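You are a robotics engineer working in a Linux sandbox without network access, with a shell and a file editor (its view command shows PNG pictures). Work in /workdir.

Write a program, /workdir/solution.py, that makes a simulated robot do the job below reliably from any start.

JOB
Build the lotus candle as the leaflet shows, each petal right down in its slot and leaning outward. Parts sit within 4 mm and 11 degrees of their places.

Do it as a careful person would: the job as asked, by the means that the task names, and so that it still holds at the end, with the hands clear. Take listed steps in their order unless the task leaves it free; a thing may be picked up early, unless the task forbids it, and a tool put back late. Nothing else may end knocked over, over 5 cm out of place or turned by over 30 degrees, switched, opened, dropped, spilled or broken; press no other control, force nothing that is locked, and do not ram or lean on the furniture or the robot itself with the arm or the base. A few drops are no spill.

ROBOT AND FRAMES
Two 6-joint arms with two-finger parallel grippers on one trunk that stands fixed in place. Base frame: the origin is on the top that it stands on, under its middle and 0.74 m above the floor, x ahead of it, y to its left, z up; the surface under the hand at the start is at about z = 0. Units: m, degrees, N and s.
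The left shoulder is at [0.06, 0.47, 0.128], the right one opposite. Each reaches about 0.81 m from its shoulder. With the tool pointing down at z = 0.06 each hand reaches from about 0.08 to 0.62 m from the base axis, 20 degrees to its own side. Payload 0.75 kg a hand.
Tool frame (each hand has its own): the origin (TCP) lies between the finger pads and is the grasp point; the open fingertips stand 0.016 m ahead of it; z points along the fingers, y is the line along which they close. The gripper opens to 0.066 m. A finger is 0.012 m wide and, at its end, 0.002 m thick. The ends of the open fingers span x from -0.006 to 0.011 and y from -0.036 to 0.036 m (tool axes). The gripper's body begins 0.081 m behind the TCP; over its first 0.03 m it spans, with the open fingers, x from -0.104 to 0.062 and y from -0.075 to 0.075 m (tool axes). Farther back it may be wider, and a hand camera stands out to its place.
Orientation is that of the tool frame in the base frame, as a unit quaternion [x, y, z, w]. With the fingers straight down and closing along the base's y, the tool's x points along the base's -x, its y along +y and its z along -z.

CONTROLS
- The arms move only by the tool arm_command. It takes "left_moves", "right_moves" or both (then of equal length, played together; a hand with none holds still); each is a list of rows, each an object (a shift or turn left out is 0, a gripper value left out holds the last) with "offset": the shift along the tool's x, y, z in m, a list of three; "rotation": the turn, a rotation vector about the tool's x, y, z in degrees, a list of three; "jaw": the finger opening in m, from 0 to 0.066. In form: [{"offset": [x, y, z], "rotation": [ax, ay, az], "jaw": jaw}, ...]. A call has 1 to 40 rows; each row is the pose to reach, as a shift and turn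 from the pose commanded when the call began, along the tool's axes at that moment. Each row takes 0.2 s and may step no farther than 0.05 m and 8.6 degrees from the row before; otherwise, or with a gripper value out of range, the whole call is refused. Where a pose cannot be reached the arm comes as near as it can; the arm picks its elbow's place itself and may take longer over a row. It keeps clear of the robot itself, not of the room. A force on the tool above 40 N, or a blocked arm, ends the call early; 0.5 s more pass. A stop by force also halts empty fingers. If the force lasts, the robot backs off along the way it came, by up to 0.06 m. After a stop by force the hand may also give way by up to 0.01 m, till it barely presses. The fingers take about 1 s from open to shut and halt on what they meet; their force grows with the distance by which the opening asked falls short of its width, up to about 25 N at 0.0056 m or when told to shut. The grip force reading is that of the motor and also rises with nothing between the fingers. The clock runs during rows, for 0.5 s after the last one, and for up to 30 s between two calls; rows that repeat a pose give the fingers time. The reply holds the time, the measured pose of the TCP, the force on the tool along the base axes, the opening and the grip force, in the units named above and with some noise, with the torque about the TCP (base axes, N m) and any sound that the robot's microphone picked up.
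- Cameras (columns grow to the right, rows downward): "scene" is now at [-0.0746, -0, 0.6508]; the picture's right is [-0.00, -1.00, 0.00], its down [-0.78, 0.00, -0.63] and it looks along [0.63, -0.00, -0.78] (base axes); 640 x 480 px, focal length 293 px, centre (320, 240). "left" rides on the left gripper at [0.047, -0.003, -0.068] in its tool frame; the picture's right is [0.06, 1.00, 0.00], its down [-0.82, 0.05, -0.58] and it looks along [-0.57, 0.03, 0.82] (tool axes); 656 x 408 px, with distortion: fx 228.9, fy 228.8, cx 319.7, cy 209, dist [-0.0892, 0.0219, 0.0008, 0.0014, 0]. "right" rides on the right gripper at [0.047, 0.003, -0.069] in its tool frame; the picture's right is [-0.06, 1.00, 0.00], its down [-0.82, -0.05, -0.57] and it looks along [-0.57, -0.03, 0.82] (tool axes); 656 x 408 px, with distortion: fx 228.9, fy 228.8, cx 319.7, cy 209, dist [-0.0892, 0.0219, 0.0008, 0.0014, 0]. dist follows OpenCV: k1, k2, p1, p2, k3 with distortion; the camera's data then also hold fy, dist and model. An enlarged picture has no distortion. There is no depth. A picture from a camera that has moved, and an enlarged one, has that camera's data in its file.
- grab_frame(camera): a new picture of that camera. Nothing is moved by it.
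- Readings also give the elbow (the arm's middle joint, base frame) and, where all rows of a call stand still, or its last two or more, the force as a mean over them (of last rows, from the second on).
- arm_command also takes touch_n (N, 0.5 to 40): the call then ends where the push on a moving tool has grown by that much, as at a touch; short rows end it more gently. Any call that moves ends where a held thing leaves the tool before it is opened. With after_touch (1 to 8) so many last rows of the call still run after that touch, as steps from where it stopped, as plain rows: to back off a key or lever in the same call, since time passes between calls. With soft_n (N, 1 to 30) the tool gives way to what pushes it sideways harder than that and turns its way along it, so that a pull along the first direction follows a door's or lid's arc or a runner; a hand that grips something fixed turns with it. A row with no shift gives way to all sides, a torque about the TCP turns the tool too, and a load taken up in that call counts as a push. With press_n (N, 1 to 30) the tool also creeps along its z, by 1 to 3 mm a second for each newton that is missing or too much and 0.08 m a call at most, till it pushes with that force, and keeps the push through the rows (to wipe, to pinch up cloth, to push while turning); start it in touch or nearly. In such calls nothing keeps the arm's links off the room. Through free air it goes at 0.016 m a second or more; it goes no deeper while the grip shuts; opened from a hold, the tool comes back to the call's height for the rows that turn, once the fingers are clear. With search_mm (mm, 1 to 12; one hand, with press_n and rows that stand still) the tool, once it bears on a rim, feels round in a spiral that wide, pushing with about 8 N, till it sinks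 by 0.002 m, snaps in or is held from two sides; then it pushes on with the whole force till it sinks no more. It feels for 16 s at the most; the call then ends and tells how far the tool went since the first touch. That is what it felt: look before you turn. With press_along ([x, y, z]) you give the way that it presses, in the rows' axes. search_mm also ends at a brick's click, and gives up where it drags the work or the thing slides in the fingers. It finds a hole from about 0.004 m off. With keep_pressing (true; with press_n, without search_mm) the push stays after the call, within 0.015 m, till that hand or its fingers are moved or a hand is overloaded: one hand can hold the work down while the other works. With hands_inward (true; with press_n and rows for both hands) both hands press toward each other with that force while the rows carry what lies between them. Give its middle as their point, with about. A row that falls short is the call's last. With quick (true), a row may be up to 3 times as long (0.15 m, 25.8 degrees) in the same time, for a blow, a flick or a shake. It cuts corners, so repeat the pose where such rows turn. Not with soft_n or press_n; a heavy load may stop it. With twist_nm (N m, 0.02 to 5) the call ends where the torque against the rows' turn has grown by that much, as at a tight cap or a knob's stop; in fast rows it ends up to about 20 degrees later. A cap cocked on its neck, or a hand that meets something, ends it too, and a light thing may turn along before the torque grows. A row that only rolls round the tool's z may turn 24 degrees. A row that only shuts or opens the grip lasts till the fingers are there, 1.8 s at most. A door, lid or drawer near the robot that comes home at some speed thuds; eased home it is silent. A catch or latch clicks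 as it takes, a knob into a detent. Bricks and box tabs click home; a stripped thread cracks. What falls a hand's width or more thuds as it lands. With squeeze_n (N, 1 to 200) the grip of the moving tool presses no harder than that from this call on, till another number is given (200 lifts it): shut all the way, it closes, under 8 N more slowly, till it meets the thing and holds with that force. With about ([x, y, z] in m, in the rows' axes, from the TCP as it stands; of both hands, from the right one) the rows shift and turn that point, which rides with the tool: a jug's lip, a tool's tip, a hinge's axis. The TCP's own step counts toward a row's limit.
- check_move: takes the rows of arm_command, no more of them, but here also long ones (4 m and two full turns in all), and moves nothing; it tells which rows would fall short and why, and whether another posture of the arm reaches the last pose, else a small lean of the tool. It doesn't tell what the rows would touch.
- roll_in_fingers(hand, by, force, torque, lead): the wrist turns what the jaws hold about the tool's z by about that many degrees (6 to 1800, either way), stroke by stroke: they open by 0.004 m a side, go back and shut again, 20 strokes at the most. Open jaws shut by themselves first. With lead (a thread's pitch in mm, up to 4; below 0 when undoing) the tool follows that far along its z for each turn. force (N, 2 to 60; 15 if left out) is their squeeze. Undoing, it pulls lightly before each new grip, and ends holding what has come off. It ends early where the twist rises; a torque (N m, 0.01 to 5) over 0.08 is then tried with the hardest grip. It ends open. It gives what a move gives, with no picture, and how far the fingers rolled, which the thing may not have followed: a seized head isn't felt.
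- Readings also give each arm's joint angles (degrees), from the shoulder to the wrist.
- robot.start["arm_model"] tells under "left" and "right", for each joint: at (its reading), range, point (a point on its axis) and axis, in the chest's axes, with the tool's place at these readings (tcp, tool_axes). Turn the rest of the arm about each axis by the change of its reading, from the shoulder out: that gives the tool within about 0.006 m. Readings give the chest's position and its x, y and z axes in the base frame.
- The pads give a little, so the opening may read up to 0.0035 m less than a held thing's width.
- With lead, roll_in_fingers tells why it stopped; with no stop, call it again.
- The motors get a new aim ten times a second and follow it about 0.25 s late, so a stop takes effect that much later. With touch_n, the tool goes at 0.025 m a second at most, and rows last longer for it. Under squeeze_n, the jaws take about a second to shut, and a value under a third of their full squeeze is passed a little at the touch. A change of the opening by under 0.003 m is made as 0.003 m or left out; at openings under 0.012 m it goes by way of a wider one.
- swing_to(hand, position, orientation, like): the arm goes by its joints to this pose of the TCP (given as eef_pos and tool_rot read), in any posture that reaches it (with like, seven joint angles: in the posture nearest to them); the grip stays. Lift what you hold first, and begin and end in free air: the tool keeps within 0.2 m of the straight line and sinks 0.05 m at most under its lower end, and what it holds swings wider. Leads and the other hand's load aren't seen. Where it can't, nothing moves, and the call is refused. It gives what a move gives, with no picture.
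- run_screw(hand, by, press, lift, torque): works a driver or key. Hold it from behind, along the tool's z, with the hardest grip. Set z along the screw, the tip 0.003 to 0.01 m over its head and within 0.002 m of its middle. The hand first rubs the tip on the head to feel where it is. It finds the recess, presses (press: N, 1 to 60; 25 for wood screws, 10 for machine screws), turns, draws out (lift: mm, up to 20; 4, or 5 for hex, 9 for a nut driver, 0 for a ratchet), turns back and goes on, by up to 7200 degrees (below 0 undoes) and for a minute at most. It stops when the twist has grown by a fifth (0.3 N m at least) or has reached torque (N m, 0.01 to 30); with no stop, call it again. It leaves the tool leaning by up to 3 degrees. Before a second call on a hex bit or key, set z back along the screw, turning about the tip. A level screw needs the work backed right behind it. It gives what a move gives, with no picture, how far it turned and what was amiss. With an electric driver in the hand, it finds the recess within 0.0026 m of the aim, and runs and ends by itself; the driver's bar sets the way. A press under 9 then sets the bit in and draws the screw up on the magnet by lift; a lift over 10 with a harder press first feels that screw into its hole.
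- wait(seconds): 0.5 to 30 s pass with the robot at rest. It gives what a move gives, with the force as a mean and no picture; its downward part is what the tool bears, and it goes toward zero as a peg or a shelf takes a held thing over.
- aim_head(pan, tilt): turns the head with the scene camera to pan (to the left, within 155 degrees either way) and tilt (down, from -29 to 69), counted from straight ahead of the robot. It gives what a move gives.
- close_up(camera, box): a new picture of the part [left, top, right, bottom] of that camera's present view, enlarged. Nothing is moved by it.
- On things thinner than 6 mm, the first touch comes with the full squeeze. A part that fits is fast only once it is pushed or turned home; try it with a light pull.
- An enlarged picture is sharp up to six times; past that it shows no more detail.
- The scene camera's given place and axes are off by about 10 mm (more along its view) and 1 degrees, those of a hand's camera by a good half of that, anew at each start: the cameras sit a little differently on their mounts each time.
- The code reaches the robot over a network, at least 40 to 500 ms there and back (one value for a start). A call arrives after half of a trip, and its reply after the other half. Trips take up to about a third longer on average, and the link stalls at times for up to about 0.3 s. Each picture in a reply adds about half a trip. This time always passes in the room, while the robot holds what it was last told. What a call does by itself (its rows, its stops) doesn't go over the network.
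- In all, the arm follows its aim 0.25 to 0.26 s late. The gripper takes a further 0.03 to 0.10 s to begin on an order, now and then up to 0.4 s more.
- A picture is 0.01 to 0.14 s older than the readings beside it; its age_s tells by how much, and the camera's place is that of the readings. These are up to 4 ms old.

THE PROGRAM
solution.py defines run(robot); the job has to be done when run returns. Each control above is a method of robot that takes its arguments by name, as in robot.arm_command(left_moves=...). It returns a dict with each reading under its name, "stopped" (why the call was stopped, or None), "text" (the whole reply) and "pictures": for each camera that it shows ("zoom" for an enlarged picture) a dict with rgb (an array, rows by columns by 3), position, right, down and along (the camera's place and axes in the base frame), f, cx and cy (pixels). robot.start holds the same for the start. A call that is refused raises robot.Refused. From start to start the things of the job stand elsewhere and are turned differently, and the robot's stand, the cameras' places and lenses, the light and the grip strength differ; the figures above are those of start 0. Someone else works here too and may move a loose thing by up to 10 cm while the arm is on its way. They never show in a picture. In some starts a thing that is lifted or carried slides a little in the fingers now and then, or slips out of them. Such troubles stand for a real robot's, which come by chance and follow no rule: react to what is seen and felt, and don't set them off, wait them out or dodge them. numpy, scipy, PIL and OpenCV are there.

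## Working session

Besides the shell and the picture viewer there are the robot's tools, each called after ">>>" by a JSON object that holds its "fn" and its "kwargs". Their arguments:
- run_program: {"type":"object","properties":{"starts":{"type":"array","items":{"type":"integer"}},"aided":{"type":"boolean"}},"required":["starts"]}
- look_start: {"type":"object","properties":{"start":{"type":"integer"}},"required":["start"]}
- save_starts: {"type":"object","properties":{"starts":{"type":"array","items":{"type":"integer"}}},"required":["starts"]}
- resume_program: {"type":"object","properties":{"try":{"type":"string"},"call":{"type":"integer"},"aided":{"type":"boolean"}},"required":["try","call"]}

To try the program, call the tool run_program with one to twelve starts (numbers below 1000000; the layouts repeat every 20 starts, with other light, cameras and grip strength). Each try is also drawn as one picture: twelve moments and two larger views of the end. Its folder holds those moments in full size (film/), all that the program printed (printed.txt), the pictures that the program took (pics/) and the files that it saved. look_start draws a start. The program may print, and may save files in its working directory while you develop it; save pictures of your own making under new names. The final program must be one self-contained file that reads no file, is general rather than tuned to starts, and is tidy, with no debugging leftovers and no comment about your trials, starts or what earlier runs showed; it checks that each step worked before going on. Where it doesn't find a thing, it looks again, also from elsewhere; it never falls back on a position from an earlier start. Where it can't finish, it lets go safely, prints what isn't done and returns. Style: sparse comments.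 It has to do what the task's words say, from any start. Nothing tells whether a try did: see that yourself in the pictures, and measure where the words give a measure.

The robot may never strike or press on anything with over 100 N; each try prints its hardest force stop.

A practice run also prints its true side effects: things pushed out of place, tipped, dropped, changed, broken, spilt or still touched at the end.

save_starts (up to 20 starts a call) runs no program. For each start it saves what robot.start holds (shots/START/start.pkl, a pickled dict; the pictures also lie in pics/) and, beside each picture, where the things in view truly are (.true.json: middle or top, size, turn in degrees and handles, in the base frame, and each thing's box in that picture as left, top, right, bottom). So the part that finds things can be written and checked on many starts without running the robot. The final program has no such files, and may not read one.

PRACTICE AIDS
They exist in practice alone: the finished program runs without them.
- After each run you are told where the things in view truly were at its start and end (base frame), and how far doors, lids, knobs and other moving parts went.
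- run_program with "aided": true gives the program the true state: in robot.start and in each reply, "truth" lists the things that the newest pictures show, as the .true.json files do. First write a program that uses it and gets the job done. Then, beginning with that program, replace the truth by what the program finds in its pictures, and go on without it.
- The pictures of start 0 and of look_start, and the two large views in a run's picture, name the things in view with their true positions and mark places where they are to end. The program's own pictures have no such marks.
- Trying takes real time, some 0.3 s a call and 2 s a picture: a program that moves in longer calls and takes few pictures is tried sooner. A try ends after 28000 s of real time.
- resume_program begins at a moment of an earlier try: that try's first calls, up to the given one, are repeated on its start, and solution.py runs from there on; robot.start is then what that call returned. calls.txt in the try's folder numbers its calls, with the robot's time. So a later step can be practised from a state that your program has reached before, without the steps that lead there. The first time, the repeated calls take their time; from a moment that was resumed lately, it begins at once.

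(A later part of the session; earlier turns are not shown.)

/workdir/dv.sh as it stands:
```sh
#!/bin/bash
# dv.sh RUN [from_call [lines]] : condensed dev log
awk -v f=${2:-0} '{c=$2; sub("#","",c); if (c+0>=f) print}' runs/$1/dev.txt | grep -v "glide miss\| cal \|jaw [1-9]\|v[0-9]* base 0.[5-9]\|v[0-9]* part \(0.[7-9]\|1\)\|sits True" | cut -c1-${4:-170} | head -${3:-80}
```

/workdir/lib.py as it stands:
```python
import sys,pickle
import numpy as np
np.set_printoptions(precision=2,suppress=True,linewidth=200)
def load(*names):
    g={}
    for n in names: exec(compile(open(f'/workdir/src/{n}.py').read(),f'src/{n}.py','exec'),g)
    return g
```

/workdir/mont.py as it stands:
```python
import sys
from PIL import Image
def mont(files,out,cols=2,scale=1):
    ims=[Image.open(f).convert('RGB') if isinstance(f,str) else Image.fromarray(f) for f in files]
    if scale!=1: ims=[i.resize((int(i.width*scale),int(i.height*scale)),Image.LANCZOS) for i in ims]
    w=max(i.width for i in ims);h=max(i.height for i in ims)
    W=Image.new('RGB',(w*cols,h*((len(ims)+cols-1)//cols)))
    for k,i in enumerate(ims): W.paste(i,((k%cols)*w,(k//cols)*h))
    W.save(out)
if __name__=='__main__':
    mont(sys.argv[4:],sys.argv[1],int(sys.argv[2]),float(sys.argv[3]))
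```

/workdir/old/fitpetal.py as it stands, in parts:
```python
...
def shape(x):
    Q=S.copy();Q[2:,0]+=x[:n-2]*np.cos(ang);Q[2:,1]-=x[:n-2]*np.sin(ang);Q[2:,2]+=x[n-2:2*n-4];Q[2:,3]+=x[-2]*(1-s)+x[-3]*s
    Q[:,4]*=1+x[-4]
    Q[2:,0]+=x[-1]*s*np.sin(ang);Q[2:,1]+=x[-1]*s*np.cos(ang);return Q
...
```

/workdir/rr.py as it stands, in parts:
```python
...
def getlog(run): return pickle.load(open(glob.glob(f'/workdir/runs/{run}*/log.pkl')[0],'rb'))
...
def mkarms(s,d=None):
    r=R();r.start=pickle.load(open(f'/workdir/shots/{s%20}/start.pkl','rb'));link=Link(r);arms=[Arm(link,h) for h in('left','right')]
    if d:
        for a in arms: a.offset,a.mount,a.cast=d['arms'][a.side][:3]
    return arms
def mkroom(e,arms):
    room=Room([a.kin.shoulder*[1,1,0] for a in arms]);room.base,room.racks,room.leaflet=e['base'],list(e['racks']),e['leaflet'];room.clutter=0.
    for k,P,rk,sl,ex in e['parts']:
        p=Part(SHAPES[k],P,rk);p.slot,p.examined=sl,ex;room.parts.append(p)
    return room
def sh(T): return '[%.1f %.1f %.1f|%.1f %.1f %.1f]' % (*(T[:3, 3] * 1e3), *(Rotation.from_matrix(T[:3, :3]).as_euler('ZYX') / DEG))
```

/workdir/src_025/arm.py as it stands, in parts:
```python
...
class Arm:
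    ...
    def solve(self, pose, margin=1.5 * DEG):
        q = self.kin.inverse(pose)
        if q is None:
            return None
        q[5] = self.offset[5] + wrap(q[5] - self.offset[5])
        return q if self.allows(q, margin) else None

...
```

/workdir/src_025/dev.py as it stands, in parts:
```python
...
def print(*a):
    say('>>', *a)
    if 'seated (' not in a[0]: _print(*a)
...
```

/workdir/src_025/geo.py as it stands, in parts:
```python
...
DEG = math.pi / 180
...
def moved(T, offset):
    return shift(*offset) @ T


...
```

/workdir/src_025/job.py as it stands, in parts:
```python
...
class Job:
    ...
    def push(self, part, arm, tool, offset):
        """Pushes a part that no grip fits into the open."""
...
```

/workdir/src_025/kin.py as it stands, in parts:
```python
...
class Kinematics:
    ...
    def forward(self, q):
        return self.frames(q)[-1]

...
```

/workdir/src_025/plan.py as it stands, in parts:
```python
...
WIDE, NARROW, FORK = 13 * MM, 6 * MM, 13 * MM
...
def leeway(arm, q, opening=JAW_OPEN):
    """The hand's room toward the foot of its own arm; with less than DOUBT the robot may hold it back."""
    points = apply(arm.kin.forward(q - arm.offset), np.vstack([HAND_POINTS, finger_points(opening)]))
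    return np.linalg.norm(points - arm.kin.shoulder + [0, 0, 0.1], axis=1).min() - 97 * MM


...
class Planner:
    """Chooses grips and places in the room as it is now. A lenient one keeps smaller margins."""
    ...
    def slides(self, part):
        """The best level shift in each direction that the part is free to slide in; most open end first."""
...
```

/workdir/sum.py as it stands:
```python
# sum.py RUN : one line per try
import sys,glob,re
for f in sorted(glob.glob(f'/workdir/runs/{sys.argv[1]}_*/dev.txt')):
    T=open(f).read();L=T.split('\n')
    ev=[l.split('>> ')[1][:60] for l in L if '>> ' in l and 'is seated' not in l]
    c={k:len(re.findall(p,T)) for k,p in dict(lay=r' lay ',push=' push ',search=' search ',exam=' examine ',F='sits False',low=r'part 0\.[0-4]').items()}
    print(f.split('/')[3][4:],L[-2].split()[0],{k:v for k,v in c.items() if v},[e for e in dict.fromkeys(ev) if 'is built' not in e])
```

>>> {"fn": "run_program", "kwargs": {"starts": [51,52,53,54,55,56,57,58]}}

```text
start 51: the program ran to its end; ended at 1552 s after 757 calls; force stops 0; side effects: none; picture: runs/026_start51/film.png
truly, at the start (base frame, m): lotus base middle [0.355, -0.092, 0.026], turned -92.0 degrees; lotus petal middle [0.24, 0.255, 0.002], turned 140.0 degrees; lotus petal middle [0.302, 0.145, 0.035], turned -89.0 degrees; lotus petal middle [0.304, 0.075, 0.035], turned -89.0 degrees; lotus petal middle [0.333, 0.319, 0.002], turned -107.0 degrees; lotus petal middle [0.372, 0.147, 0.035], turned -89.0 degrees; lotus petal middle [0.374, 0.077, 0.035], turned -89.0 degrees; lotus petal middle [0.461, 0.226, 0.019], turned 69.0 degrees; lotus petal middle [0.443, 0.096, 0.035], turned -89.0 degrees; lotus petal middle [0.294,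 -0.307, 0.039], turned -96.0 degrees; lotus petal middle [0.286, -0.376, 0.039], turned -96.0 degrees; lotus petal middle [0.278, -0.446, 0.039], turned -96.0 degrees; lotus petal middle [0.363, -0.314, 0.039], turned -96.0 degrees; lotus petal middle [0.356, -0.384, 0.039], turned -96.0 degrees; lotus petal middle [0.348, -0.454, 0.039], turned -96.0 degrees; lotus petal middle [0.427, -0.313, 0.038], turned -96.0 degrees
truly, at the end (base frame, m): lotus base middle [0.355, -0.092, 0.026], turned -92.0 degrees; lotus petal middle [0.392, -0.011, 0.04], turned -25.0 degrees; lotus petal middle [0.274, -0.055, 0.04], turned 65.0 degrees; lotus petal middle [0.439, -0.062, 0.04], turned -70.0 degrees; lotus petal middle [0.386, -0.177, 0.04], turned -160.0 degrees; lotus petal middle [0.318, -0.174, 0.04], turned 155.0 degrees; lotus petal middle [0.271, -0.124, 0.04], turned 110.0 degrees; lotus petal middle [0.436, -0.13, 0.04], turned -115.0 degrees; lotus petal middle [0.324, -0.008, 0.04], turned 20.0 degrees; lotus petal middle [0.387, -0.042, 0.057], turned -32.0 degrees; lotus petal middle [0.295, -0.09, 0.057], turned 88.0 degrees; lotus petal middle [0.392, -0.171, 0.049], turned -151.0 degrees; lotus petal middle [0.363, -0.314, 0.039], turned -96.0 degrees; lotus petal middle [0.356, -0.384, 0.039], turned -96.0 degrees; lotus petal middle [0.348, -0.454, 0.039], turned -96.0 degrees; lotus petal middle [0.427, -0.313, 0.038], turned -96.0 degrees
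DROP blue 4 leg 0 [336.  23. 109.] from base 118
Trouble: dropped
The blue petal is not as expected; looking again.
DROP pink 10 leg 0 [ 374. -150.  116.] from base 62
Trouble: dropped
Not seated: blue petal 7, pink petal 6, pink petal 1, pink petal 3, pink petal 5, white petal 1, white petal 2, white petal 3, white petal 4, candle 1
time 1552 calls 757 seated 9

start 52: the program ran to its end; ended at 1082 s after 610 calls; force stops 0; side effects: none; picture: runs/026_start52/film.png
truly, at the start (base frame, m): lotus base middle [0.29, -0.061, 0.026], turned -95.0 degrees; lotus petal middle [0.212, 0.267, 0.035], turned -87.0 degrees; lotus petal middle [0.216, 0.197, 0.035], turned -87.0 degrees; lotus petal middle [0.22, 0.127, 0.035], turned -87.0 degrees; lotus petal middle [0.311, 0.387, 0.002], turned -70.0 degrees; lotus petal middle [0.286, 0.201, 0.035], turned -87.0 degrees; lotus petal middle [0.29, 0.131, 0.035], turned -87.0 degrees; lotus petal middle [0.387, 0.382, 0.002], turned -84.0 degrees; lotus petal middle [0.413, 0.109, 0.002], turned -179.0 degrees; lotus petal middle [0.06, -0.201, 0.002], turned 93.0 degrees; lotus petal middle [0.241, -0.311, 0.039], turned -87.0 degrees; lotus petal middle [0.245, -0.381, 0.039], turned -87.0 degrees; lotus petal middle [0.307, -0.237, 0.039], turned -87.0 degrees; lotus petal middle [0.311, -0.307, 0.039], turned -87.0 degrees; lotus petal middle [0.315, -0.377, 0.039], turned -87.0 degrees; lotus petal middle [0.369, -0.225, 0.038], turned -87.0 degrees
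truly, at the end (base frame, m): lotus base middle [0.289, -0.061, 0.026], turned -95.0 degrees; lotus petal middle [0.375, -0.035, 0.04], turned -73.0 degrees; lotus petal middle [0.204, -0.088, 0.04], turned 107.0 degrees; lotus petal middle [0.21, -0.02, 0.04], turned 62.0 degrees; lotus petal middle [0.316, -0.147, 0.04], turned -163.0 degrees; lotus petal middle [0.332, 0.018, 0.04], turned -28.0 degrees; lotus petal middle [0.263, 0.024, 0.04], turned 17.0 degrees; lotus petal middle [0.248, -0.141, 0.04], turned 152.0 degrees; lotus petal middle [0.369, -0.103, 0.04], turned -118.0 degrees; lotus petal middle [0.314, -0.116, 0.057], turned -155.0 degrees; lotus petal middle [0.324, -0.012, 0.057], turned -35.0 degrees; lotus petal middle [0.23, -0.056, 0.057], turned 85.0 degrees; lotus petal middle [0.264, -0.007, 0.057], turned 25.0 degrees; lotus petal middle [0.255, -0.11, 0.057], turned 145.0 degrees; lotus petal middle [0.349, -0.066, 0.057], turned -95.0 degrees; lotus petal middle [0.268, -0.036, 0.069], turned 40.0 degrees
DROP blue 7 leg 1 [357. -92.  52.] from base 69
Trouble: dropped
DROP pink 13 leg 1 [ 269. -101.   56.] from base 47
Trouble: dropped
DROP white 14 leg 0 [ 370. -225.  101.] from base 179
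Trouble: dropped
The lotus candle is built.
time 1081 calls 610 seated 19

start 53: the program ran to its end; ended at 1290 s after 663 calls; force stops 0; side effects: none; picture: runs/026_start53/film.png
truly, at the start (base frame, m): lotus base middle [0.338, -0.015, 0.026], turned -84.0 degrees; lotus petal middle [0.244, 0.315, 0.035], turned -96.0 degrees; lotus petal middle [0.237, 0.245, 0.035], turned -96.0 degrees; lotus petal middle [0.145, 0.191, 0.002], turned 78.0 degrees; lotus petal middle [0.278, 0.418, 0.002], turned 154.0 degrees; lotus petal middle [0.306, 0.238, 0.035], turned -96.0 degrees; lotus petal middle [0.299, 0.168, 0.035], turned -96.0 degrees; lotus petal middle [0.437, 0.237, 0.002], turned -150.0 degrees; lotus petal middle [0.37, 0.178, 0.035], turned -96.0 degrees; lotus petal middle [0.224, -0.196, 0.039], turned -100.0 degrees; lotus petal middle [0.212, -0.265, 0.039], turned -100.0 degrees; lotus petal middle [0.2, -0.334, 0.039], turned -100.0 degrees; lotus petal middle [0.293, -0.209, 0.039], turned -100.0 degrees; lotus petal middle [0.281, -0.277, 0.039], turned -100.0 degrees; lotus petal middle [0.269, -0.346, 0.039], turned -100.0 degrees; lotus petal middle [0.357, -0.211, 0.038], turned -100.0 degrees
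truly, at the end (base frame, m): lotus base middle [0.338, -0.015, 0.026], turned -84.0 degrees; lotus petal middle [0.295, 0.064, 0.04], turned 28.0 degrees; lotus petal middle [0.259, -0.058, 0.04], turned 118.0 degrees; lotus petal middle [0.381, -0.094, 0.04], turned -152.0 degrees; lotus petal middle [0.312, -0.101, 0.04], turned 163.0 degrees; lotus petal middle [0.364, 0.071, 0.04], turned -17.0 degrees; lotus petal middle [0.252, 0.01, 0.04], turned 73.0 degrees; lotus petal middle [0.424, -0.04, 0.04], turned -107.0 degrees; lotus petal middle [0.417, 0.027, 0.04], turned -62.0 degrees; lotus petal middle [0.278, -0.021, 0.057], turned 96.0 degrees; lotus petal middle [0.363, 0.04, 0.057], turned -24.0 degrees; lotus petal middle [0.302, 0.034, 0.057], turned 36.0 degrees; lotus petal middle [0.373, -0.063, 0.057], turned -144.0 degrees; lotus petal middle [0.311, -0.069, 0.057], turned 156.0 degrees; lotus petal middle [0.397, -0.008, 0.057], turned -84.0 degrees; lotus petal middle [0.358, 0.011, 0.069], turned -39.0 degrees
DROP blue 7 leg 1 [408. -35.  80.] from base 71
Trouble: dropped
DROP pink 11 leg 1 [314.  21.  52.] from base 45
Trouble: dropped
DROP white 15 leg 1 [362. -33.  82.] from base 27
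Trouble: dropped
The lotus candle is built.
time 1288 calls 663 seated 19

start 54: the program ran to its end; ended at 1506 s after 712 calls; force stops 0; side effects: none; picture: runs/026_start54/film.png
truly, at the start (base frame, m): lotus base middle [0.356, 0.019, 0.026], turned -86.0 degrees; lotus petal middle [0.276, 0.33, 0.035], turned -90.0 degrees; lotus petal middle [0.276, 0.26, 0.035], turned -90.0 degrees; lotus petal middle [0.276, 0.19, 0.035], turned -90.0 degrees; lotus petal middle [0.373, 0.395, 0.002], turned -115.0 degrees; lotus petal middle [0.346, 0.26, 0.035], turned -90.0 degrees; lotus petal middle [0.346, 0.19, 0.035], turned -90.0 degrees; lotus petal middle [0.564, 0.315, 0.002], turned -56.0 degrees; lotus petal middle [0.416, 0.207, 0.035], turned -90.0 degrees; lotus petal middle [0.2, -0.189, 0.039], turned -93.0 degrees; lotus petal middle [0.196, -0.258, 0.039], turned -93.0 degrees; lotus petal middle [0.192, -0.328, 0.039], turned -93.0 degrees; lotus petal middle [0.27, -0.192, 0.039], turned -93.0 degrees; lotus petal middle [0.266, -0.262, 0.039], turned -93.0 degrees; lotus petal middle [0.262, -0.332, 0.039], turned -93.0 degrees; lotus petal middle [0.334, -0.187, 0.038], turned -93.0 degrees
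truly, at the end (base frame, m): lotus base middle [0.356, 0.019, 0.026], turned -86.0 degrees; lotus petal middle [0.396, -0.061, 0.04], turned -153.0 degrees; lotus petal middle [0.276, -0.021, 0.04], turned 117.0 degrees; lotus petal middle [0.384, 0.104, 0.04], turned -18.0 degrees; lotus petal middle [0.329, -0.066, 0.04], turned 162.0 degrees; lotus petal middle [0.316, 0.099, 0.04], turned 27.0 degrees; lotus petal middle [0.271, 0.048, 0.04], turned 72.0 degrees; lotus petal middle [0.441, -0.009, 0.04], turned -108.0 degrees; lotus petal middle [0.436, 0.059, 0.04], turned -63.0 degrees; lotus petal middle [0.296, 0.015, 0.057], turned 94.0 degrees; lotus petal middle [0.39, -0.03, 0.057], turned -146.0 degrees; lotus petal middle [0.221, -0.067, 0.006], turned -19.0 degrees; lotus petal middle [0.382, 0.073, 0.057], turned -26.0 degrees; lotus petal middle [0.33, -0.035, 0.057], turned 154.0 degrees; lotus petal middle [0.322, 0.069, 0.057], turned 34.0 degrees; lotus petal middle [0.333, -0.188, 0.038], turned -93.0 degrees
DROP blue 7 leg 1 [327. -35.  75.] from base 61
Trouble: dropped
DROP pink 9 leg 0 [366. -50. 143.] from base 71
Trouble: dropped
Not seated: pink petal 1, white petal 1, white petal 2, white petal 3, white petal 4, candle 1
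time 1506 calls 712 seated 13

start 55: the program ran to its end; ended at 1626 s after 798 calls; force stops 0; side effects: none; picture: runs/026_start55/film.png
truly, at the start (base frame, m): lotus base middle [0.29, -0.05, 0.026], turned -98.0 degrees; lotus petal middle [0.179, 0.286, 0.017], turned -80.0 degrees; lotus petal middle [0.226, 0.21, 0.035], turned -90.0 degrees; lotus petal middle [0.226, 0.14, 0.035], turned -90.0 degrees; lotus petal middle [0.281, 0.383, 0.002], turned -20.0 degrees; lotus petal middle [0.296, 0.21, 0.035], turned -90.0 degrees; lotus petal middle [0.296, 0.14, 0.035], turned -90.0 degrees; lotus petal middle [0.477, 0.284, 0.002], turned -104.0 degrees; lotus petal middle [0.366, 0.157, 0.035], turned -90.0 degrees; lotus petal middle [0.177, -0.288, 0.002], turned -168.0 degrees; lotus petal middle [0.23, -0.348, 0.039], turned -91.0 degrees; lotus petal middle [0.071, -0.237, 0.002], turned 27.0 degrees; lotus petal middle [0.301, -0.279, 0.039], turned -91.0 degrees; lotus petal middle [0.3, -0.349, 0.039], turned -91.0 degrees; lotus petal middle [0.299, -0.419, 0.039], turned -91.0 degrees; lotus petal middle [0.364, -0.271, 0.038], turned -91.0 degrees
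truly, at the end (base frame, m): lotus base middle [0.29, -0.05, 0.026], turned -98.0 degrees; lotus petal middle [0.367, -0.094, 0.04], turned -120.0 degrees; lotus petal middle [0.267, 0.037, 0.04], turned 15.0 degrees; lotus petal middle [0.313, -0.136, 0.04], turned -165.0 degrees; lotus petal middle [0.377, -0.027, 0.04], turned -75.0 degrees; lotus petal middle [0.335, 0.027, 0.04], turned -30.0 degrees; lotus petal middle [0.213, -0.004, 0.04], turned 60.0 degrees; lotus petal middle [0.244, -0.127, 0.04], turned 150.0 degrees; lotus petal middle [0.203, -0.072, 0.04], turned 105.0 degrees; lotus petal middle [0.253, -0.097, 0.057], turned 142.0 degrees; lotus petal middle [0.326, -0.002, 0.057], turned -38.0 degrees; lotus petal middle [0.267, 0.006, 0.057], turned 22.0 degrees; lotus petal middle [0.23, -0.042, 0.057], turned 82.0 degrees; lotus petal middle [0.313, -0.105, 0.057], turned -158.0 degrees; lotus petal middle [0.349, -0.057, 0.057], turned -98.0 degrees; lotus petal middle [0.316, -0.03, 0.069], turned -53.0 degrees
DROP blue 5 leg 0 [259.  16. 117.] from base 75
Trouble: dropped
The blue petal is not as expected; looking again.
DROP pink 12 leg 0 [ 225. -271.  349.] from base 233
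Trouble: dropped
Trouble: the right arm fell short
DROP white 17 leg 1 [312. -71.  69.] from base 27
Trouble: dropped
The lotus candle is built.
time 1624 calls 798 seated 19

start 56: the program ran to its end; ended at 1175 s after 540 calls; force stops 0; side effects: none; picture: runs/026_start56/film.png
truly, at the start (base frame, m): lotus base middle [0.35, -0.088, 0.026], turned -99.0 degrees; lotus petal middle [0.221, 0.233, 0.035], turned -75.0 degrees; lotus petal middle [0.239, 0.166, 0.035], turned -75.0 degrees; lotus petal middle [0.258, 0.098, 0.035], turned -75.0 degrees; lotus petal middle [0.288, 0.252, 0.035], turned -75.0 degrees; lotus petal middle [0.307, 0.184, 0.035], turned -75.0 degrees; lotus petal middle [0.325, 0.117, 0.035], turned -75.0 degrees; lotus petal middle [0.569, 0.14, 0.002], turned -134.0 degrees; lotus petal middle [0.388, 0.153, 0.035], turned -75.0 degrees; lotus petal middle [0.243, -0.302, 0.039], turned -86.0 degrees; lotus petal middle [0.248, -0.372, 0.039], turned -86.0 degrees; lotus petal middle [0.195, -0.476, 0.002], turned 158.0 degrees; lotus petal middle [0.313, -0.297, 0.039], turned -86.0 degrees; lotus petal middle [0.318, -0.367, 0.039], turned -86.0 degrees; lotus petal middle [0.322, -0.437, 0.039], turned -86.0 degrees; lotus petal middle [0.376, -0.284, 0.038], turned -86.0 degrees
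truly, at the end (base frame, m): lotus base middle [0.35, -0.088, 0.026], turned -99.0 degrees; lotus petal middle [0.274, -0.041, 0.04], turned 58.0 degrees; lotus petal middle [0.263, -0.109, 0.04], turned 103.0 degrees; lotus petal middle [0.371, -0.175, 0.04], turned -167.0 degrees; lotus petal middle [0.329, -0.001, 0.04], turned 13.0 degrees; lotus petal middle [0.426, -0.135, 0.04], turned -122.0 degrees; lotus petal middle [0.437, -0.067, 0.04], turned -77.0 degrees; lotus petal middle [0.303, -0.164, 0.04], turned 148.0 degrees; lotus petal middle [0.397, -0.012, 0.04], turned -32.0 degrees; lotus petal middle [0.388, -0.042, 0.057], turned -39.0 degrees; lotus petal middle [0.291, -0.079, 0.057], turned 81.0 degrees; lotus petal middle [0.195, -0.476, 0.002], turned 158.0 degrees; lotus petal middle [0.409, -0.097, 0.057], turned -99.0 degrees; lotus petal middle [0.371, -0.144, 0.057], turned -159.0 degrees; lotus petal middle [0.312, -0.134, 0.057], turned 141.0 degrees; lotus petal middle [0.376, -0.284, 0.038], turned -86.0 degrees
Trouble: stopped in row 8 (left hand): the held thing left the tool; the commanded pose is now the measured one
DROP blue 5 leg 2 [386. -25.  24.] from base 69
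Trouble: dropped
Trouble: stopped in row 4 (right hand): the held thing left the tool; the commanded pose is now the measured one
DROP pink 11 leg 1 [398. -92.  46.] from base 48
Trouble: dropped
Not seated: pink petal 3, white petal 1, white petal 2, white petal 3, white petal 4, candle 1
time 1175 calls 540 seated 13

start 57: the program ran to its end; ended at 3763 s after 1523 calls; force stops 0; side effects: none; picture: runs/026_start57/film.png
truly, at the start (base frame, m): lotus base middle [0.346, -0.11, 0.026], turned -91.0 degrees; lotus petal middle [0.203, 0.217, 0.019], turned -107.0 degrees; lotus petal middle [0.246, 0.15, 0.035], turned -86.0 degrees; lotus petal middle [0.251, 0.08, 0.035], turned -86.0 degrees; lotus petal middle [0.377, 0.345, 0.002], turned 113.0 degrees; lotus petal middle [0.316, 0.155, 0.035], turned -86.0 degrees; lotus petal middle [0.321, 0.085, 0.035], turned -86.0 degrees; lotus petal middle [0.411, 0.202, 0.019], turned 58.0 degrees; lotus petal middle [0.389, 0.107, 0.035], turned -86.0 degrees; lotus petal middle [0.292, -0.313, 0.039], turned -108.0 degrees; lotus petal middle [0.27, -0.38, 0.039], turned -108.0 degrees; lotus petal middle [0.249, -0.447, 0.039], turned -108.0 degrees; lotus petal middle [0.358, -0.335, 0.039], turned -108.0 degrees; lotus petal middle [0.337, -0.401, 0.039], turned -108.0 degrees; lotus petal middle [0.316, -0.468, 0.039], turned -108.0 degrees; lotus petal middle [0.421, -0.345, 0.038], turned -108.0 degrees
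truly, at the end (base frame, m): lotus base middle [0.346, -0.11, 0.026], turned -91.0 degrees; lotus petal middle [0.429, -0.145, 0.04], turned -114.0 degrees; lotus petal middle [0.382, -0.028, 0.04], turned -24.0 degrees; lotus petal middle [0.379, -0.193, 0.04], turned -159.0 degrees; lotus petal middle [0.43, -0.077, 0.04], turned -69.0 degrees; lotus petal middle [0.31, -0.191, 0.04], turned 156.0 degrees; lotus petal middle [0.263, -0.142, 0.04], turned 111.0 degrees; lotus petal middle [0.264, -0.074, 0.04], turned 66.0 degrees; lotus petal middle [0.314, -0.026, 0.04], turned 21.0 degrees; lotus petal middle [0.378, -0.058, 0.057], turned -31.0 degrees; lotus petal middle [0.375, -0.162, 0.057], turned -151.0 degrees; lotus petal middle [0.406, -0.11, 0.057], turned -91.0 degrees; lotus petal middle [0.286, -0.108, 0.057], turned 89.0 degrees; lotus petal middle [0.316, -0.161, 0.057], turned 149.0 degrees; lotus petal middle [0.317, -0.057, 0.057], turned 29.0 degrees; lotus petal middle [0.369, -0.087, 0.07], turned -46.0 degrees
DROP blue 2 leg 0 [315.  62. 111.] from base 171
Trouble: dropped
DROP pink 13 leg 1 [ 323. -148.   75.] from base 48
Trouble: dropped
DROP white 15 leg 0 [ 400. -349.  115.] from base 249
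Trouble: dropped
Trouble: stopped in row 28 (right hand): the held thing left the tool; the commanded pose is now the measured one
Trouble: stopped in row 6 (right hand): the held thing left the tool; the commanded pose is now the measured one
Trouble: stopped in row 25 (right hand): the held thing left the tool; the commanded pose is now the measured one
Not seated: white petal 2, candle 1
time 3763 calls 1523 seated 17

start 58: the program ran to its end; ended at 1403 s after 675 calls; force stops 0; side effects: none; picture: runs/026_start58/film.png
truly, at the start (base frame, m): lotus base middle [0.34, -0.114, 0.026], turned -97.0 degrees; lotus petal middle [0.165, 0.225, 0.017], turned -76.0 degrees; lotus petal middle [0.242, 0.184, 0.035], turned -61.0 degrees; lotus petal middle [0.277, 0.123, 0.035], turned -61.0 degrees; lotus petal middle [0.266, 0.329, 0.016], turned 165.0 degrees; lotus petal middle [0.303, 0.218, 0.035], turned -61.0 degrees; lotus petal middle [0.338, 0.157, 0.035], turned -61.0 degrees; lotus petal middle [0.548, 0.183, 0.002], turned -173.0 degrees; lotus petal middle [0.39, 0.207, 0.035], turned -61.0 degrees; lotus petal middle [0.253, -0.336, 0.039], turned -92.0 degrees; lotus petal middle [0.25, -0.406, 0.039], turned -92.0 degrees; lotus petal middle [0.247, -0.476, 0.039], turned -92.0 degrees; lotus petal middle [0.323, -0.339, 0.039], turned -92.0 degrees; lotus petal middle [0.32, -0.409, 0.039], turned -92.0 degrees; lotus petal middle [0.277, -0.549, 0.002], turned -177.0 degrees; lotus petal middle [0.386, -0.333, 0.038], turned -92.0 degrees
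truly, at the end (base frame, m): lotus base middle [0.319, -0.035, 0.026], turned -103.0 degrees; lotus petal middle [0.372, 0.037, 0.04], turned -36.0 degrees; lotus petal middle [0.392, -0.088, 0.04], turned -126.0 degrees; lotus petal middle [0.231, -0.049, 0.04], turned 99.0 degrees; lotus petal middle [0.246, 0.017, 0.04], turned 54.0 degrees; lotus petal middle [0.305, 0.053, 0.04], turned 9.0 degrees; lotus petal middle [0.333, -0.124, 0.04], turned -171.0 degrees; lotus petal middle [0.267, -0.108, 0.04], turned 144.0 degrees; lotus petal middle [0.408, -0.021, 0.04], turned -81.0 degrees; lotus petal middle [0.36, 0.008, 0.057], turned -43.0 degrees; lotus petal middle [0.261, -0.021, 0.057], turned 77.0 degrees; lotus petal middle [0.278, -0.079, 0.057], turned 137.0 degrees; lotus petal middle [0.336, -0.093, 0.057], turned -163.0 degrees; lotus petal middle [0.378, -0.049, 0.057], turned -103.0 degrees; lotus petal middle [0.302, 0.023, 0.057], turned 17.0 degrees; lotus petal middle [0.347, -0.018, 0.069], turned -58.0 degrees
DROP blue 4 leg 0 [225. 170. 113.] from base 227
Trouble: dropped
The blue petal is not as expected; looking again.
DROP pink 12 leg 2 [285. -69.  42.] from base 47
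Trouble: dropped
DROP white 14 leg 1 [340. -22.  76.] from base 26
Trouble: dropped
The lotus candle is built.
time 1399 calls 675 seated 19
```

```bash
cd /workdir && python sum.py 026; grep -n "calibrated\|follow_base\|survey" runs/026_start58/dev.txt | cut -c1-150 | head; grep " cal " runs/026_start58/dev.txt | cut -c1-120
```

```text
start51 1552.0 {'lay': 4, 'push': 13, 'exam': 23, 'low': 1} ['Trouble: dropped', 'The blue petal is not as expected; looking again.', 'Not seated: blue petal 7, pink petal 6, pink petal 1, pink p']
start52 1080.7 {'lay': 2, 'exam': 7} ['Trouble: dropped']
start53 1287.6 {'lay': 4, 'exam': 8, 'F': 3} ['Trouble: dropped']
start54 1505.8 {'lay': 3, 'push': 12, 'exam': 17} ['Trouble: dropped', 'Not seated: pink petal 1, white petal 1, white petal 2, whit']
start55 1623.6 {'lay': 6, 'push': 1, 'exam': 16, 'F': 2, 'low': 1} ['Trouble: dropped', 'The blue petal is not as expected; looking again.', 'Trouble: the right arm fell short']
start56 1175.0 {'lay': 1, 'push': 11, 'exam': 6, 'F': 5} ['Trouble: stopped in row 8 (left hand): the held thing left t', 'Trouble: dropped', 'Trouble: stopped in row 4 (right hand): the held thing left ', 'Not seated: pink petal 3, white petal 1, white petal 2, whit']
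start57 3763.0 {'lay': 34, 'exam': 17, 'low': 70} ['Trouble: dropped', 'Trouble: stopped in row 28 (right hand): the held thing left', 'Trouble: stopped in row 6 (right hand): the held thing left ', 'Trouble: stopped in row 25 (right hand): the held thing left', 'Not seated: white petal 2, candle 1']
start58 1399.3 {'lay': 1, 'exam': 9, 'low': 1} ['Trouble: dropped', 'The blue petal is not as expected; looking again.']
3: 197.6 #78 calibrated False [336.2 -121.3 0.0|-7.3 0.0 0.0]
20: 309.8 #128 calibrated True [318.6 -35.8 0.0|-14.1 0.0 0.0]
22: 309.8 #133 survey 4s v54 2 blR(305,217) blR(338,155) blR(391,204) blR(277,122) blR(243,183) blL(267,325) blL(550,173) blR(160,218) piR(246,-336) p
111: 548.1 #243 survey 3s v94 2 blL(277,189) blL(548,175) blL(266,326) blR(160,218) piR(246,-336) piR(316,-340) piR(242,-406) piR(312,-410) piR(239,-4
206: 825.9 #371 survey 3s v137 2 piR(246,-336) piR(242,-406) piR(316,-340) piR(312,-410) piR(239,-476) piL(262,-539) whR(380,-334) whR(378,-387) whR(3
291:1035.2 #476 survey 2s v176 2 piL(278,-78) piL(268,-549) whR(380,-334) whR(377,-386) whR(375,-439) whR(372,-491) waL(180,-262) seated 12
316:1107.6 #513 survey 1s v190 2 whR(380,-334) whR(377,-386) whR(374,-439) whR(372,-491) waL(180,-262) seated 14
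330:1145.0 #535 survey 4s v197 2 whR(377,-386) whR(375,-439) whR(372,-491) whL(375,-28) waL(180,-262) seated 14
404:1337.4 #640 survey 1s v233 2 waL(180,-262) seated 18
425:1399.3 #675 survey 1s v246 2  seated 19
  18.5 #10   v2 cal left 0.79 [ 0.1 -0.1 -0.2  0.7 -1.3  0.6] misfit 0.1
  23.0 #12   v3 cal left 0.80 [ 0.3  0.3 -0.2 -0.2 -1.3  2.2] misfit 0.2
 215.1 #86   v34 cal left 0.80 [ 0.1 -0.1 -0.2  0.6 -1.4  0.6] misfit 0.1
 220.1 #88   v35 cal left 0.90 [ 0.3  0.2 -0.1 -0.  -1.3  2.1] misfit 0.2
 225.0 #90   v36 cal left 0.80 [ 0.3  0.   0.  -0.  -0.7  2.1] misfit 0.4
 229.9 #92   v37 cal left 0.80 [ 0.3  0.1 -0.   0.  -0.7  2.1] misfit 0.7
 233.6 #94   v38 cal left 0.76 [ 0.3  0.1 -0.1  0.  -0.7  2.1] misfit 0.5
 238.8 #96   v39 cal left 0.87 [ 0.3  0.1 -0.   0.  -0.7  2.1] misfit 0.8
 243.3 #98   v40 cal left 0.85 [ 0.3  0.   0.  -0.  -0.7  2.1] misfit 1.3
 247.3 #100   v41 cal left 0.83 [ 0.3  0.   0.  -0.  -0.7  2.1] misfit 1.2
 268.7 #107   v43 cal right 0.90 [-1.4  0.4  0.5  3.2  0.5 -4.8] misfit 1.1
 273.7 #109   v44 cal right 0.84 [-2.  -0.5  0.7  3.7  1.2 -4. ] misfit 1.1
 279.0 #111   v45 cal right 0.83 [-2.  -0.4  0.5  3.8  1.4 -3.8] misfit 1.3
 282.9 #113   v46 cal right 0.81 [-2.  -0.6  0.8  3.8  1.1 -3.7] misfit 1.5
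 288.1 #115   v47 cal right 0.90 [-2.  -0.5  0.7  3.8  1.2 -3.7] misfit 1.6
 293.6 #117   v48 cal right 0.90 [-2.  -0.5  0.7  3.8  1.2 -3.6] misfit 1.8
 297.5 #119   v49 cal right 0.86 [-1.9 -0.5  0.7  3.8  1.1 -3.6] misfit 2.1
 302.3 #121   v50 cal right 0.87 [-1.9 -0.4  0.7  3.8  1.2 -3.6] misfit 1.9
```

```bash
cd /workdir && n=$(grep "DROP" runs/026_start56/dev.txt | tail -1 | awk '{print $2}' | tr -d '#'); ./dv.sh 026_start56 $n 70
```

```text
 962.9 #477 DROP
 966.1 #479   jaw 0.0 -> 0.0
 966.1 #479 >> Trouble: dropped
 966.1 #479 recover 
 974.8 #489 survey 1s v167 2 piR(321,-433) piL(408,-93) piL(197,-478) whR(375,-280) whR(379,-333) whR(382,-385) whR(385,-438) waL(171,-121) seated 11
 974.8 #489 examine 
 987.6 #493    part_at 1.14
 987.6 #493 identify 1s [168, 169] ('[397.8 -91.6 26.4|-9.0 1.8 0.2]', False)
 987.6 #493 plan 2s right R [310.0 -434.9 7.9|6.6 3.0 0.5]->('pink', 4) p9 k0.5 c0.9 open13
 999.9 #497   jaw 0.0 -> 35.3
1002.7 #499 seat ('pink', 4)
1016.6 #505   v174 part 0.67 n87 [0.1 0.0 -0.1|-0.1 0.2 -0.1]
1024.0 #510 >> The pink petal is seated (13 of 19).
1024.0 #510 plan 3s None
1024.0 #510 plan 3s None
1024.0 #510 make_room 
1024.0 #510 push 
1036.0 #512 CALL check_move None ["right hand would fall short: row 3 (row 3: the arm would meet the robot's body; short by 0.075 m and 0.0 degrees; another posture of th
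1036.0 #512 plan 2s None
1036.0 #512 plan 2s None
1036.0 #512 make_room 
1036.0 #512 push 
1048.3 #515 CALL check_move None ["right hand would fall short: row 3 (row 3: the arm would meet the robot's body; short by 0.074 m and 0.0 degrees; another posture of th
1048.3 #515 plan 2s None
1048.3 #515 plan 3s None
1048.3 #515 make_room 
1048.3 #515 push 
1062.5 #518 CALL check_move None ["right hand would fall short: row 3 (row 3: the arm would meet the robot's body; short by 0.097 m and 0.0 degrees; another posture of th
1062.5 #518 plan 3s None
1062.5 #518 plan 3s None
1062.5 #518 make_room 
1062.5 #518 plan 2s None
1062.5 #518 plan 2s None
1062.5 #518 make_room 
1062.5 #518 push 
1080.4 #521 CALL check_move None ["right hand would fall short: row 3 (row 3: the arm would meet the robot's body; short by 0.092 m and 0.0 degrees; another posture of th
1080.4 #521 plan 2s None
1080.4 #521 plan 2s None
1080.4 #521 make_room 
1080.4 #521 push 
1090.0 #523 CALL check_move None ["right hand would fall short: row 3 (row 3: the arm would meet the robot's body; short by 0.09 m and 0.0 degrees; another posture of the
1090.0 #523 plan 2s None
1090.0 #523 plan 2s None
1090.0 #523 make_room 
1090.0 #523 push 
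1102.0 #526 CALL check_move None ["right hand would fall short: row 3 (row 3: the arm would meet the robot's body; short by 0.093 m and 0.0 degrees; another posture of th
1102.0 #526 plan 2s None
1102.0 #526 plan 2s None
1102.0 #526 make_room 
1102.0 #526 plan 2s None
1102.0 #526 plan 3s None
1102.0 #526 make_room 
1102.0 #526 push 
1115.7 #528 CALL check_move None ["right hand would fall short: row 3 (row 3: the arm would meet the robot's body; short by 0.08 m and 0.0 degrees; another posture of the
1115.7 #528 plan 3s None
1115.7 #528 plan 3s None
1115.7 #528 make_room 
1115.7 #528 push 
1129.7 #531 CALL check_move None ["right hand would fall short: row 3 (row 3: the arm would meet the robot's body; short by 0.084 m and 0.0 degrees; another posture of th
1129.7 #531 plan 2s None
1129.7 #531 plan 2s None
1129.7 #531 make_room 
1129.7 #531 push 
1138.7 #533 CALL check_move None ["right hand would fall short: row 3 (row 3: the arm would meet the robot's body; short by 0.078 m and 0.0 degrees; no clear posture reac
1138.7 #533 plan 2s None
1138.7 #533 plan 2s None
1138.7 #533 make_room 
1138.7 #533 plan 2s None
1138.7 #533 plan 2s None
1138.7 #533 make_room 
```

```bash
cd /workdir && grep -n "identify\|plan.* L \|push\|fall short" runs/023_start36/dev.txt | cut -c1-260; echo; grep -n "identify\|plan.* L " runs/026_start56/dev.txt | cut -c1-200; ls -d runs/*start16; grep -n "identify\|plan.* L \|push\|fall short" runs/02*_start16/dev.txt | cut -c1-260; grep "fall short" runs/026_start56/dev.txt | head -2
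```

```text
22: 128.0 #59 identify 0s [22, 23] ('[545.7 168.7 1.6|-44.5 53.4 -0.4]', False)
154: 429.1 #222 plan 7s left L [545.7 168.7 1.6|-44.5 53.4 -0.4]->('table', ('blue', 7)) p-100 k0.0 c0.2 open13
161: 473.0 #236 plan 0s right L [80.4 203.9 2.0|-60.0 53.9 -0.0]->('blue', 7) p-20 k0.0 c0.1 open13
180: 531.9 #269 identify 0s [91, 92] ('[211.7 -443.4 2.1|-110.8 67.9 1.3]', False)
262: 707.8 #367 push 
269: 752.4 #388 identify 0s [130, 131] ('[216.7 -473.9 2.0|-66.6 68.0 0.5]', False)
270: 752.4 #388 plan 0s right L [216.7 -473.9 2.0|-66.6 68.0 0.5]->('pink', 2) p-30 k0.0 c1.1 open13
332: 912.5 #476 identify 1s [162, 163] None
342: 945.4 #492 identify 1s [168, 169] None
353: 975.8 #508 identify 2s [174, 175] None
363:1014.8 #525 identify 2s [180, 181] None
373:1052.5 #541 identify 2s [186, 187] None
384:1085.1 #557 identify 2s [192, 193] None
394:1121.6 #573 identify 1s [198, 199] None
404:1159.2 #589 identify 2s [204, 205] None
414:1194.1 #605 identify 1s [210, 211] None
424:1226.7 #621 identify 1s [216, 217] None
434:1261.9 #637 identify 1s [222, 223] None
444:1301.1 #653 identify 2s [228, 229] None
454:1339.8 #669 identify 1s [234, 235] None

22: 154.3 #68 identify 0s [26, 27] ('[545.9 167.9 1.5|-44.4 52.9 -0.3]', False)
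111: 371.2 #181 identify 1s [66, 67] ('[270.7 -69.8 25.3|-11.8 22.6 1.4]', False)
112: 371.2 #181 plan 0s right L [270.7 -69.8 25.3|-11.8 22.6 1.4]->('blue', 4) p-10 k0.0 c0.7 open13
183: 545.0 #272 identify 5s [97, 98] ('[385.2 -24.0 24.0|57.8 6.9 31.2]', False)
185: 545.0 #272 plan 6s right L [385.2 -24.0 24.0|57.8 6.9 31.2]->('blue', 1) p-21 k2.5 c7.0 open6
195: 601.7 #293 identify 0s [103, 104] ('[385.9 28.1 1.6|15.0 52.8 0.6]', False)
216: 641.9 #316 plan 6s left L [545.9 167.9 1.5|-44.4 52.9 -0.3]->('table', ('blue', 7)) p-90 k0.0 c0.2 open13
223: 685.7 #330 plan 2s right L [70.4 203.9 2.0|-60.0 53.9 -0.0]->('blue', 5) p-20 k0.3 c1.1 open13
239: 730.0 #352 plan 6s left L [385.9 28.1 1.6|15.0 52.8 0.6]->('table', ('blue', 7)) p-40 k0.3 c2.2 open13
277: 818.8 #403 identify 0s [136, 137] ('[212.0 -443.4 2.0|-111.9 67.7 0.1]', False)
346: 987.6 #493 identify 1s [168, 169] ('[397.8 -91.6 26.4|-9.0 1.8 0.2]', False)
runs/013_start16
runs/017_start16
runs/018_start16
runs/019_start16
runs/020_start16
runs/021_start16
22: 151.5 #59 identify 0s [22, 23] ('[546.1 168.1 -2.1|-44.6 53.1 -0.5]', False)
171: 540.9 #246 plan 3s left L [470.0 10.9 2.0|90.0 53.9 0.0]->('blue', 7) p-40 k0.0 c3.5 open13
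173: 548.8 #248 plan 2s left L [471.6 14.0 1.6|90.2 52.6 0.6]->('blue', 7) p-40 k0.0 c3.5 open13
194: 594.5 #273 plan 4s left L [546.1 168.1 -2.1|-44.6 53.1 -0.5]->('table', ('blue', 5)) p-80 k0.0 c2.1 open13
205: 646.5 #289 plan 0s right L [80.4 143.9 2.0|-60.0 53.9 -0.0]->('blue', 5) p-20 k0.3 c1.8 open13
229: 725.5 #328 identify 0s [104, 105] ('[211.6 -443.4 2.1|-113.8 68.0 -1.8]', False)
317: 940.9 #427 push 
325: 997.2 #449 identify 0s [142, 143] ('[216.0 -471.4 2.1|-66.0 67.6 2.0]', False)
326: 997.2 #449 plan 0s right L [216.0 -471.4 2.1|-66.0 67.6 2.0]->('pink', 0) p-29 k0.0 c1.1 open13
418:1233.5 #572 identify 2s [183, 184] ('[172.0 -124.8 0.0|-18.8 -0.1 -0.1]', False)
419:1233.5 #572 plan 1s right L [172.0 -124.8 0.0|-18.8 -0.1 -0.1]->('wax', 0) p-10 k0.0 c0.0 open13
1036.0 #512 CALL check_move None ["right hand would fall short: row 3 (row 3: the arm would meet the robot's body; short by 0.075 m and 0.0 degrees; another posture of the arm reaches the last pose)"]
1048.3 #515 CALL check_move None ["right hand would fall short: row 3 (row 3: the arm would meet the robot's body; short by 0.074 m and 0.0 degrees; another posture of the arm reaches the last pose)"]
```

```bash
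cd /workdir && cat sv.py sv2.py; cat src/kin.py
```

```text
# sv.py run n n n ... : draws logged views with their fits
from lib import *
import glob
globals().update(load('geo','kin','view','base','shape','room'))
from mont import mont
def getlog(run): return pickle.load(open(glob.glob(f'/workdir/runs/{run}*/log.pkl')[0],'rb'))
def getview(e):
    p=dict(e['p']);p['rgb']=cv2.imdecode(p['rgb'],1)[...,::-1].copy();v=View(p,e['view'],e['cast'])
    if 'covered' in e: v.covered=cv2.imdecode(e['covered'],0)
    return v,p['rgb']
if __name__=='__main__':
    d=getlog(sys.argv[1]);ims=[]
    for n in sys.argv[2:]:
        e=d['log'][int(n)];v,im=getview(e)
        cv2.drawContours(im,cv2.findContours(v.covered,1,1)[0],-1,(255,0,255),1)
        for k,P in e['fits']:
            if k=='base':
                for u in v.project(BaseModel().upper,P): cv2.circle(im,tuple(int(x) for x in u.clip(-99,9999)),1,(255,0,0),-1)
            else: cv2.drawContours(im,cv2.findContours(SHAPES[k].mask(v,P),0,1)[0],-1,(255,255,0),1)
        cv2.putText(im,n,(5,20),0,.7,(255,0,0),2);ims.append(cv2.resize(im,(640,640*im.shape[0]//im.shape[1]),interpolation=cv2.INTER_AREA))
    mont(ims,'v/a.png',min(len(ims),3 if len(ims)>4 else 2),.75 if len(ims)>4 else 1)
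# sv2.py run:n run:n ... : logged views of several runs, with share maps when kind given as run:n:kind
from rr import *
ims=[];D={}
for a in sys.argv[1:]:
    r,n,*k=a.split(':');d=D.setdefault(r,getlog(r));e=d['log'][int(n)];v,im=getview(e)
    if k: im=np.dstack([(v.share(k[0])*255).astype(np.uint8)]*3)
    else:
        for kk,P in e['fits']:
            if kk!='base': cv2.drawContours(im,cv2.findContours(SHAPES[kk].mask(v,P),0,1)[0],-1,(255,255,0),1)
    cv2.putText(im,a,(5,20),0,.7,(255,0,0),2);ims.append(cv2.resize(im,(640,640*im.shape[0]//im.shape[1]),interpolation=cv2.INTER_AREA))
mont(ims,'v/a.png',min(len(ims),3 if len(ims)>4 else 2),.75 if len(ims)>4 else 1)


# ---------------------------------------------------------------- kinematics

JOINTS = [0, 1, 3, 4, 5, 6]
FLANGE = ry(90 * DEG)
ELBOW_LEAD = math.atan2(0.05955, 0.3)


class Kinematics:
    def __init__(self, start, side):
        model = start["arm_model"][side]
        point = np.array(model["point"])
        self.sign = -1 if side == "left" else 1
        self.shoulder = point[1] + [0, 0, start["chest position"][2]]
        self.upper = norm(point[3] - point[1])
        self.fore = norm(point[5] - point[3])
        self.hand = norm(point[5] - model["tcp"])
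        self.limits = np.array(model["range"])[JOINTS] * DEG

    def frames(self, q):
        s = self.sign
        waist = shift(*self.shoulder) @ rz(s * q[0])
        upper = waist @ ry(q[1] + ELBOW_LEAD)
        elbow = upper @ shift(z=self.upper) @ ry(q[2] - ELBOW_LEAD - 90 * DEG)
        fore = elbow @ shift(x=self.fore) @ rx(s * q[3])
        wrist = fore @ ry(q[4])
        roll = wrist @ rx(s * q[5])
        return waist, upper, elbow, fore, wrist, roll, roll @ shift(x=self.hand) @ FLANGE

    def forward(self, q):
        return self.frames(q)[-1]

    def axes(self, frames):
        s = self.sign
        return np.array([k * T[:3, i] for T, i, k in zip(frames, (2, 1, 1, 0, 1, 0), (s, 1, 1, s, 1, s))])

    def jacobian(self, q):
        frames = self.frames(q)
        axes = self.axes(frames)
        arms = frames[-1][:3, 3] - np.array([T[:3, 3] for T in frames[:6]])
        return np.vstack([np.cross(axes, arms).T, axes.T])

    def inverse(self, T, near=None):
        """Joint angles for a tool pose, or None; with near, the wrist roll is not wrapped."""
        w = T[:3, 3] - self.hand * T[:3, 2] - self.shoulder
        azimuth, out, far = math.atan2(w[1], w[0]), math.hypot(w[0], w[1]), norm(w)
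        bend = (far ** 2 - self.upper ** 2 - self.fore ** 2) / (2 * self.upper * self.fore)
        if abs(bend) > 0.995:
            return None
        bend = math.acos(bend)
        lean = math.atan2(out, w[2]) - math.atan2(self.fore * math.sin(bend), self.upper + self.fore * math.cos(bend))
        W = (rz(azimuth) @ ry(lean + bend - 90 * DEG)).T[:3, :3] @ T[:3, :3] @ FLANGE[:3, :3].T
        s = self.sign
        q = np.array([s * azimuth, lean - ELBOW_LEAD, bend + ELBOW_LEAD, s * math.atan2(W[1, 0], -W[2, 0]),
                      math.acos(min(1.0, max(-1.0, W[0, 0]))), s * math.atan2(W[0, 1], W[0, 2])])
        if near is not None:
            q[5] = near[5] + wrap(q[5] - near[5])
        return q

    def margin(self, q):
        return -1.0 if q is None else float(np.min(np.minimum(q - self.limits[:, 0], self.limits[:, 1] - q)))

    def measured(self, reading, side):
        q = np.array(reading[side + "_joint angles"])[JOINTS] * DEG
        miss = np.array(reading[side + "_eef_pos"]) - self.forward(q)[:3, 3]
        J = self.jacobian(q)[:3]
        return q + J.T @ np.linalg.solve(J @ J.T + 0.02 * np.eye(3), miss)
```

```bash
cd /workdir && cat > t32.py <<'E'
from rr import *
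d=getlog('026_start56');arms=mkarms(56,d);room=mkroom(d['room'],arms)
p=[p for p in room.parts if p.shape.kind=='pink' and not p.slot][0];print(sh(p.pose),p.middle,[sh(r) for r in room.racks])
for k in range(5):
    pl=Planner(room,arms,True)
    if k==0: print(np.round(np.array(pl.slides(p))[:,:2]*1e3).tolist())
    arm,tool,off=pl.push(p);room.vain.append(tool)
    qs=[arm.solve(moved(tool,off*s),0) for s in(0,.25,.5,1)]
    print(sh(tool),np.round(off*1e3),[round(leeway(arm,q,FORK)*1e3) for q in qs]);print('   ',np.round(qs[0]/DEG),np.round(qs[-1]/DEG))
d=getlog('023_start36')
for m in d['moves']:
    if 367<=m['call']<378: print(m['call'],sh(arms[1].kin.forward(m['goal'])),np.round(m['goal']/DEG))
E
python t32.py; grep -n "check_move" runs/026_start56/calls.txt | head -3 | cut -c1-600; python sv.py 026_start56 136 137
```

```text
[212.0 -443.4 2.0|-111.9 67.7 0.1] [ 0.2  -0.48  0.01] ['[303.7 187.6 -0.1|15.1 0.3 0.0]', '[322.4 -364.5 -0.2|3.5 0.2 0.2]']
[[-40.0, 150.0], [-0.0, -60.0], [-16.0, -58.0], [0.0, 60.0], [-13.0, -22.0], [-12.0, 22.0]]
[212.6 -512.6 19.9|-90.0 0.0 160.0] [-41. 155.   0.] [33, 25, 18, 31]
    [-11.  -6. 145.  -4.  61. -98.] [ 32.  -9. 147.  12.  59. -66.]
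[212.6 -516.6 19.9|90.0 0.0 -160.0] [-41. 155.   0.] [33, 25, 17, 26]
    [-12.  -6. 145.  -5.  61.  81.] [ 31.  -9. 148.  12.  59. 113.]
[211.7 -513.1 20.9|-61.5 9.8 162.5] [-41. 155.   0.] [36, 22, 18, 22]
    [ -11.   -7.  145.   -4.   61. -128.] [ 32.  -9. 148.  12.  59. -96.]
[213.6 -516.5 20.2|118.5 -9.8 -162.5] [-41. 155.   0.] [41, 24, 18, 21]
    [-12.  -6. 144.  -5.  61.  51.] [ 31.  -9. 148.  12.  59.  83.]
[214.1 -515.1 20.2|-118.5 -9.8 162.5] [-41. 155.   0.] [35, 24, 17, 30]
    [-11.  -6. 144.  -4.  61. -69.] [ 31.  -9. 147.  12.  59. -37.]
367 [200.7 -420.2 134.8|178.2 -14.0 -165.6] [ 27. -24. 134.  -6.  89.  29.]
370 [200.7 -420.2 57.4|178.2 -14.0 -165.6] [ 27. -15. 144.  -6.  70.  31.]
372 [190.4 -429.9 19.5|178.2 -14.0 -165.6] [ 26. -11. 150.  -7.  60.  31.]
373 [208.5 -497.5 19.5|178.2 -14.0 -165.6] [  6. -11. 150. -15.  58.  16.]
374 [207.0 -491.7 19.5|178.2 -14.0 -165.6] [  8. -11. 150. -14.  58.  17.]
375 [206.9 -492.1 60.0|178.4 -13.9 -165.4] [  8. -19. 147. -13.  69.  14.]
376 [315.2 -470.0 387.2|180.0 20.0 180.0] [  0. -25.  85.   0. 100.   0.]
512:512 1036.4 s check_move
515:515 1048.6 s check_move
518:518 1062.8 s check_move
```

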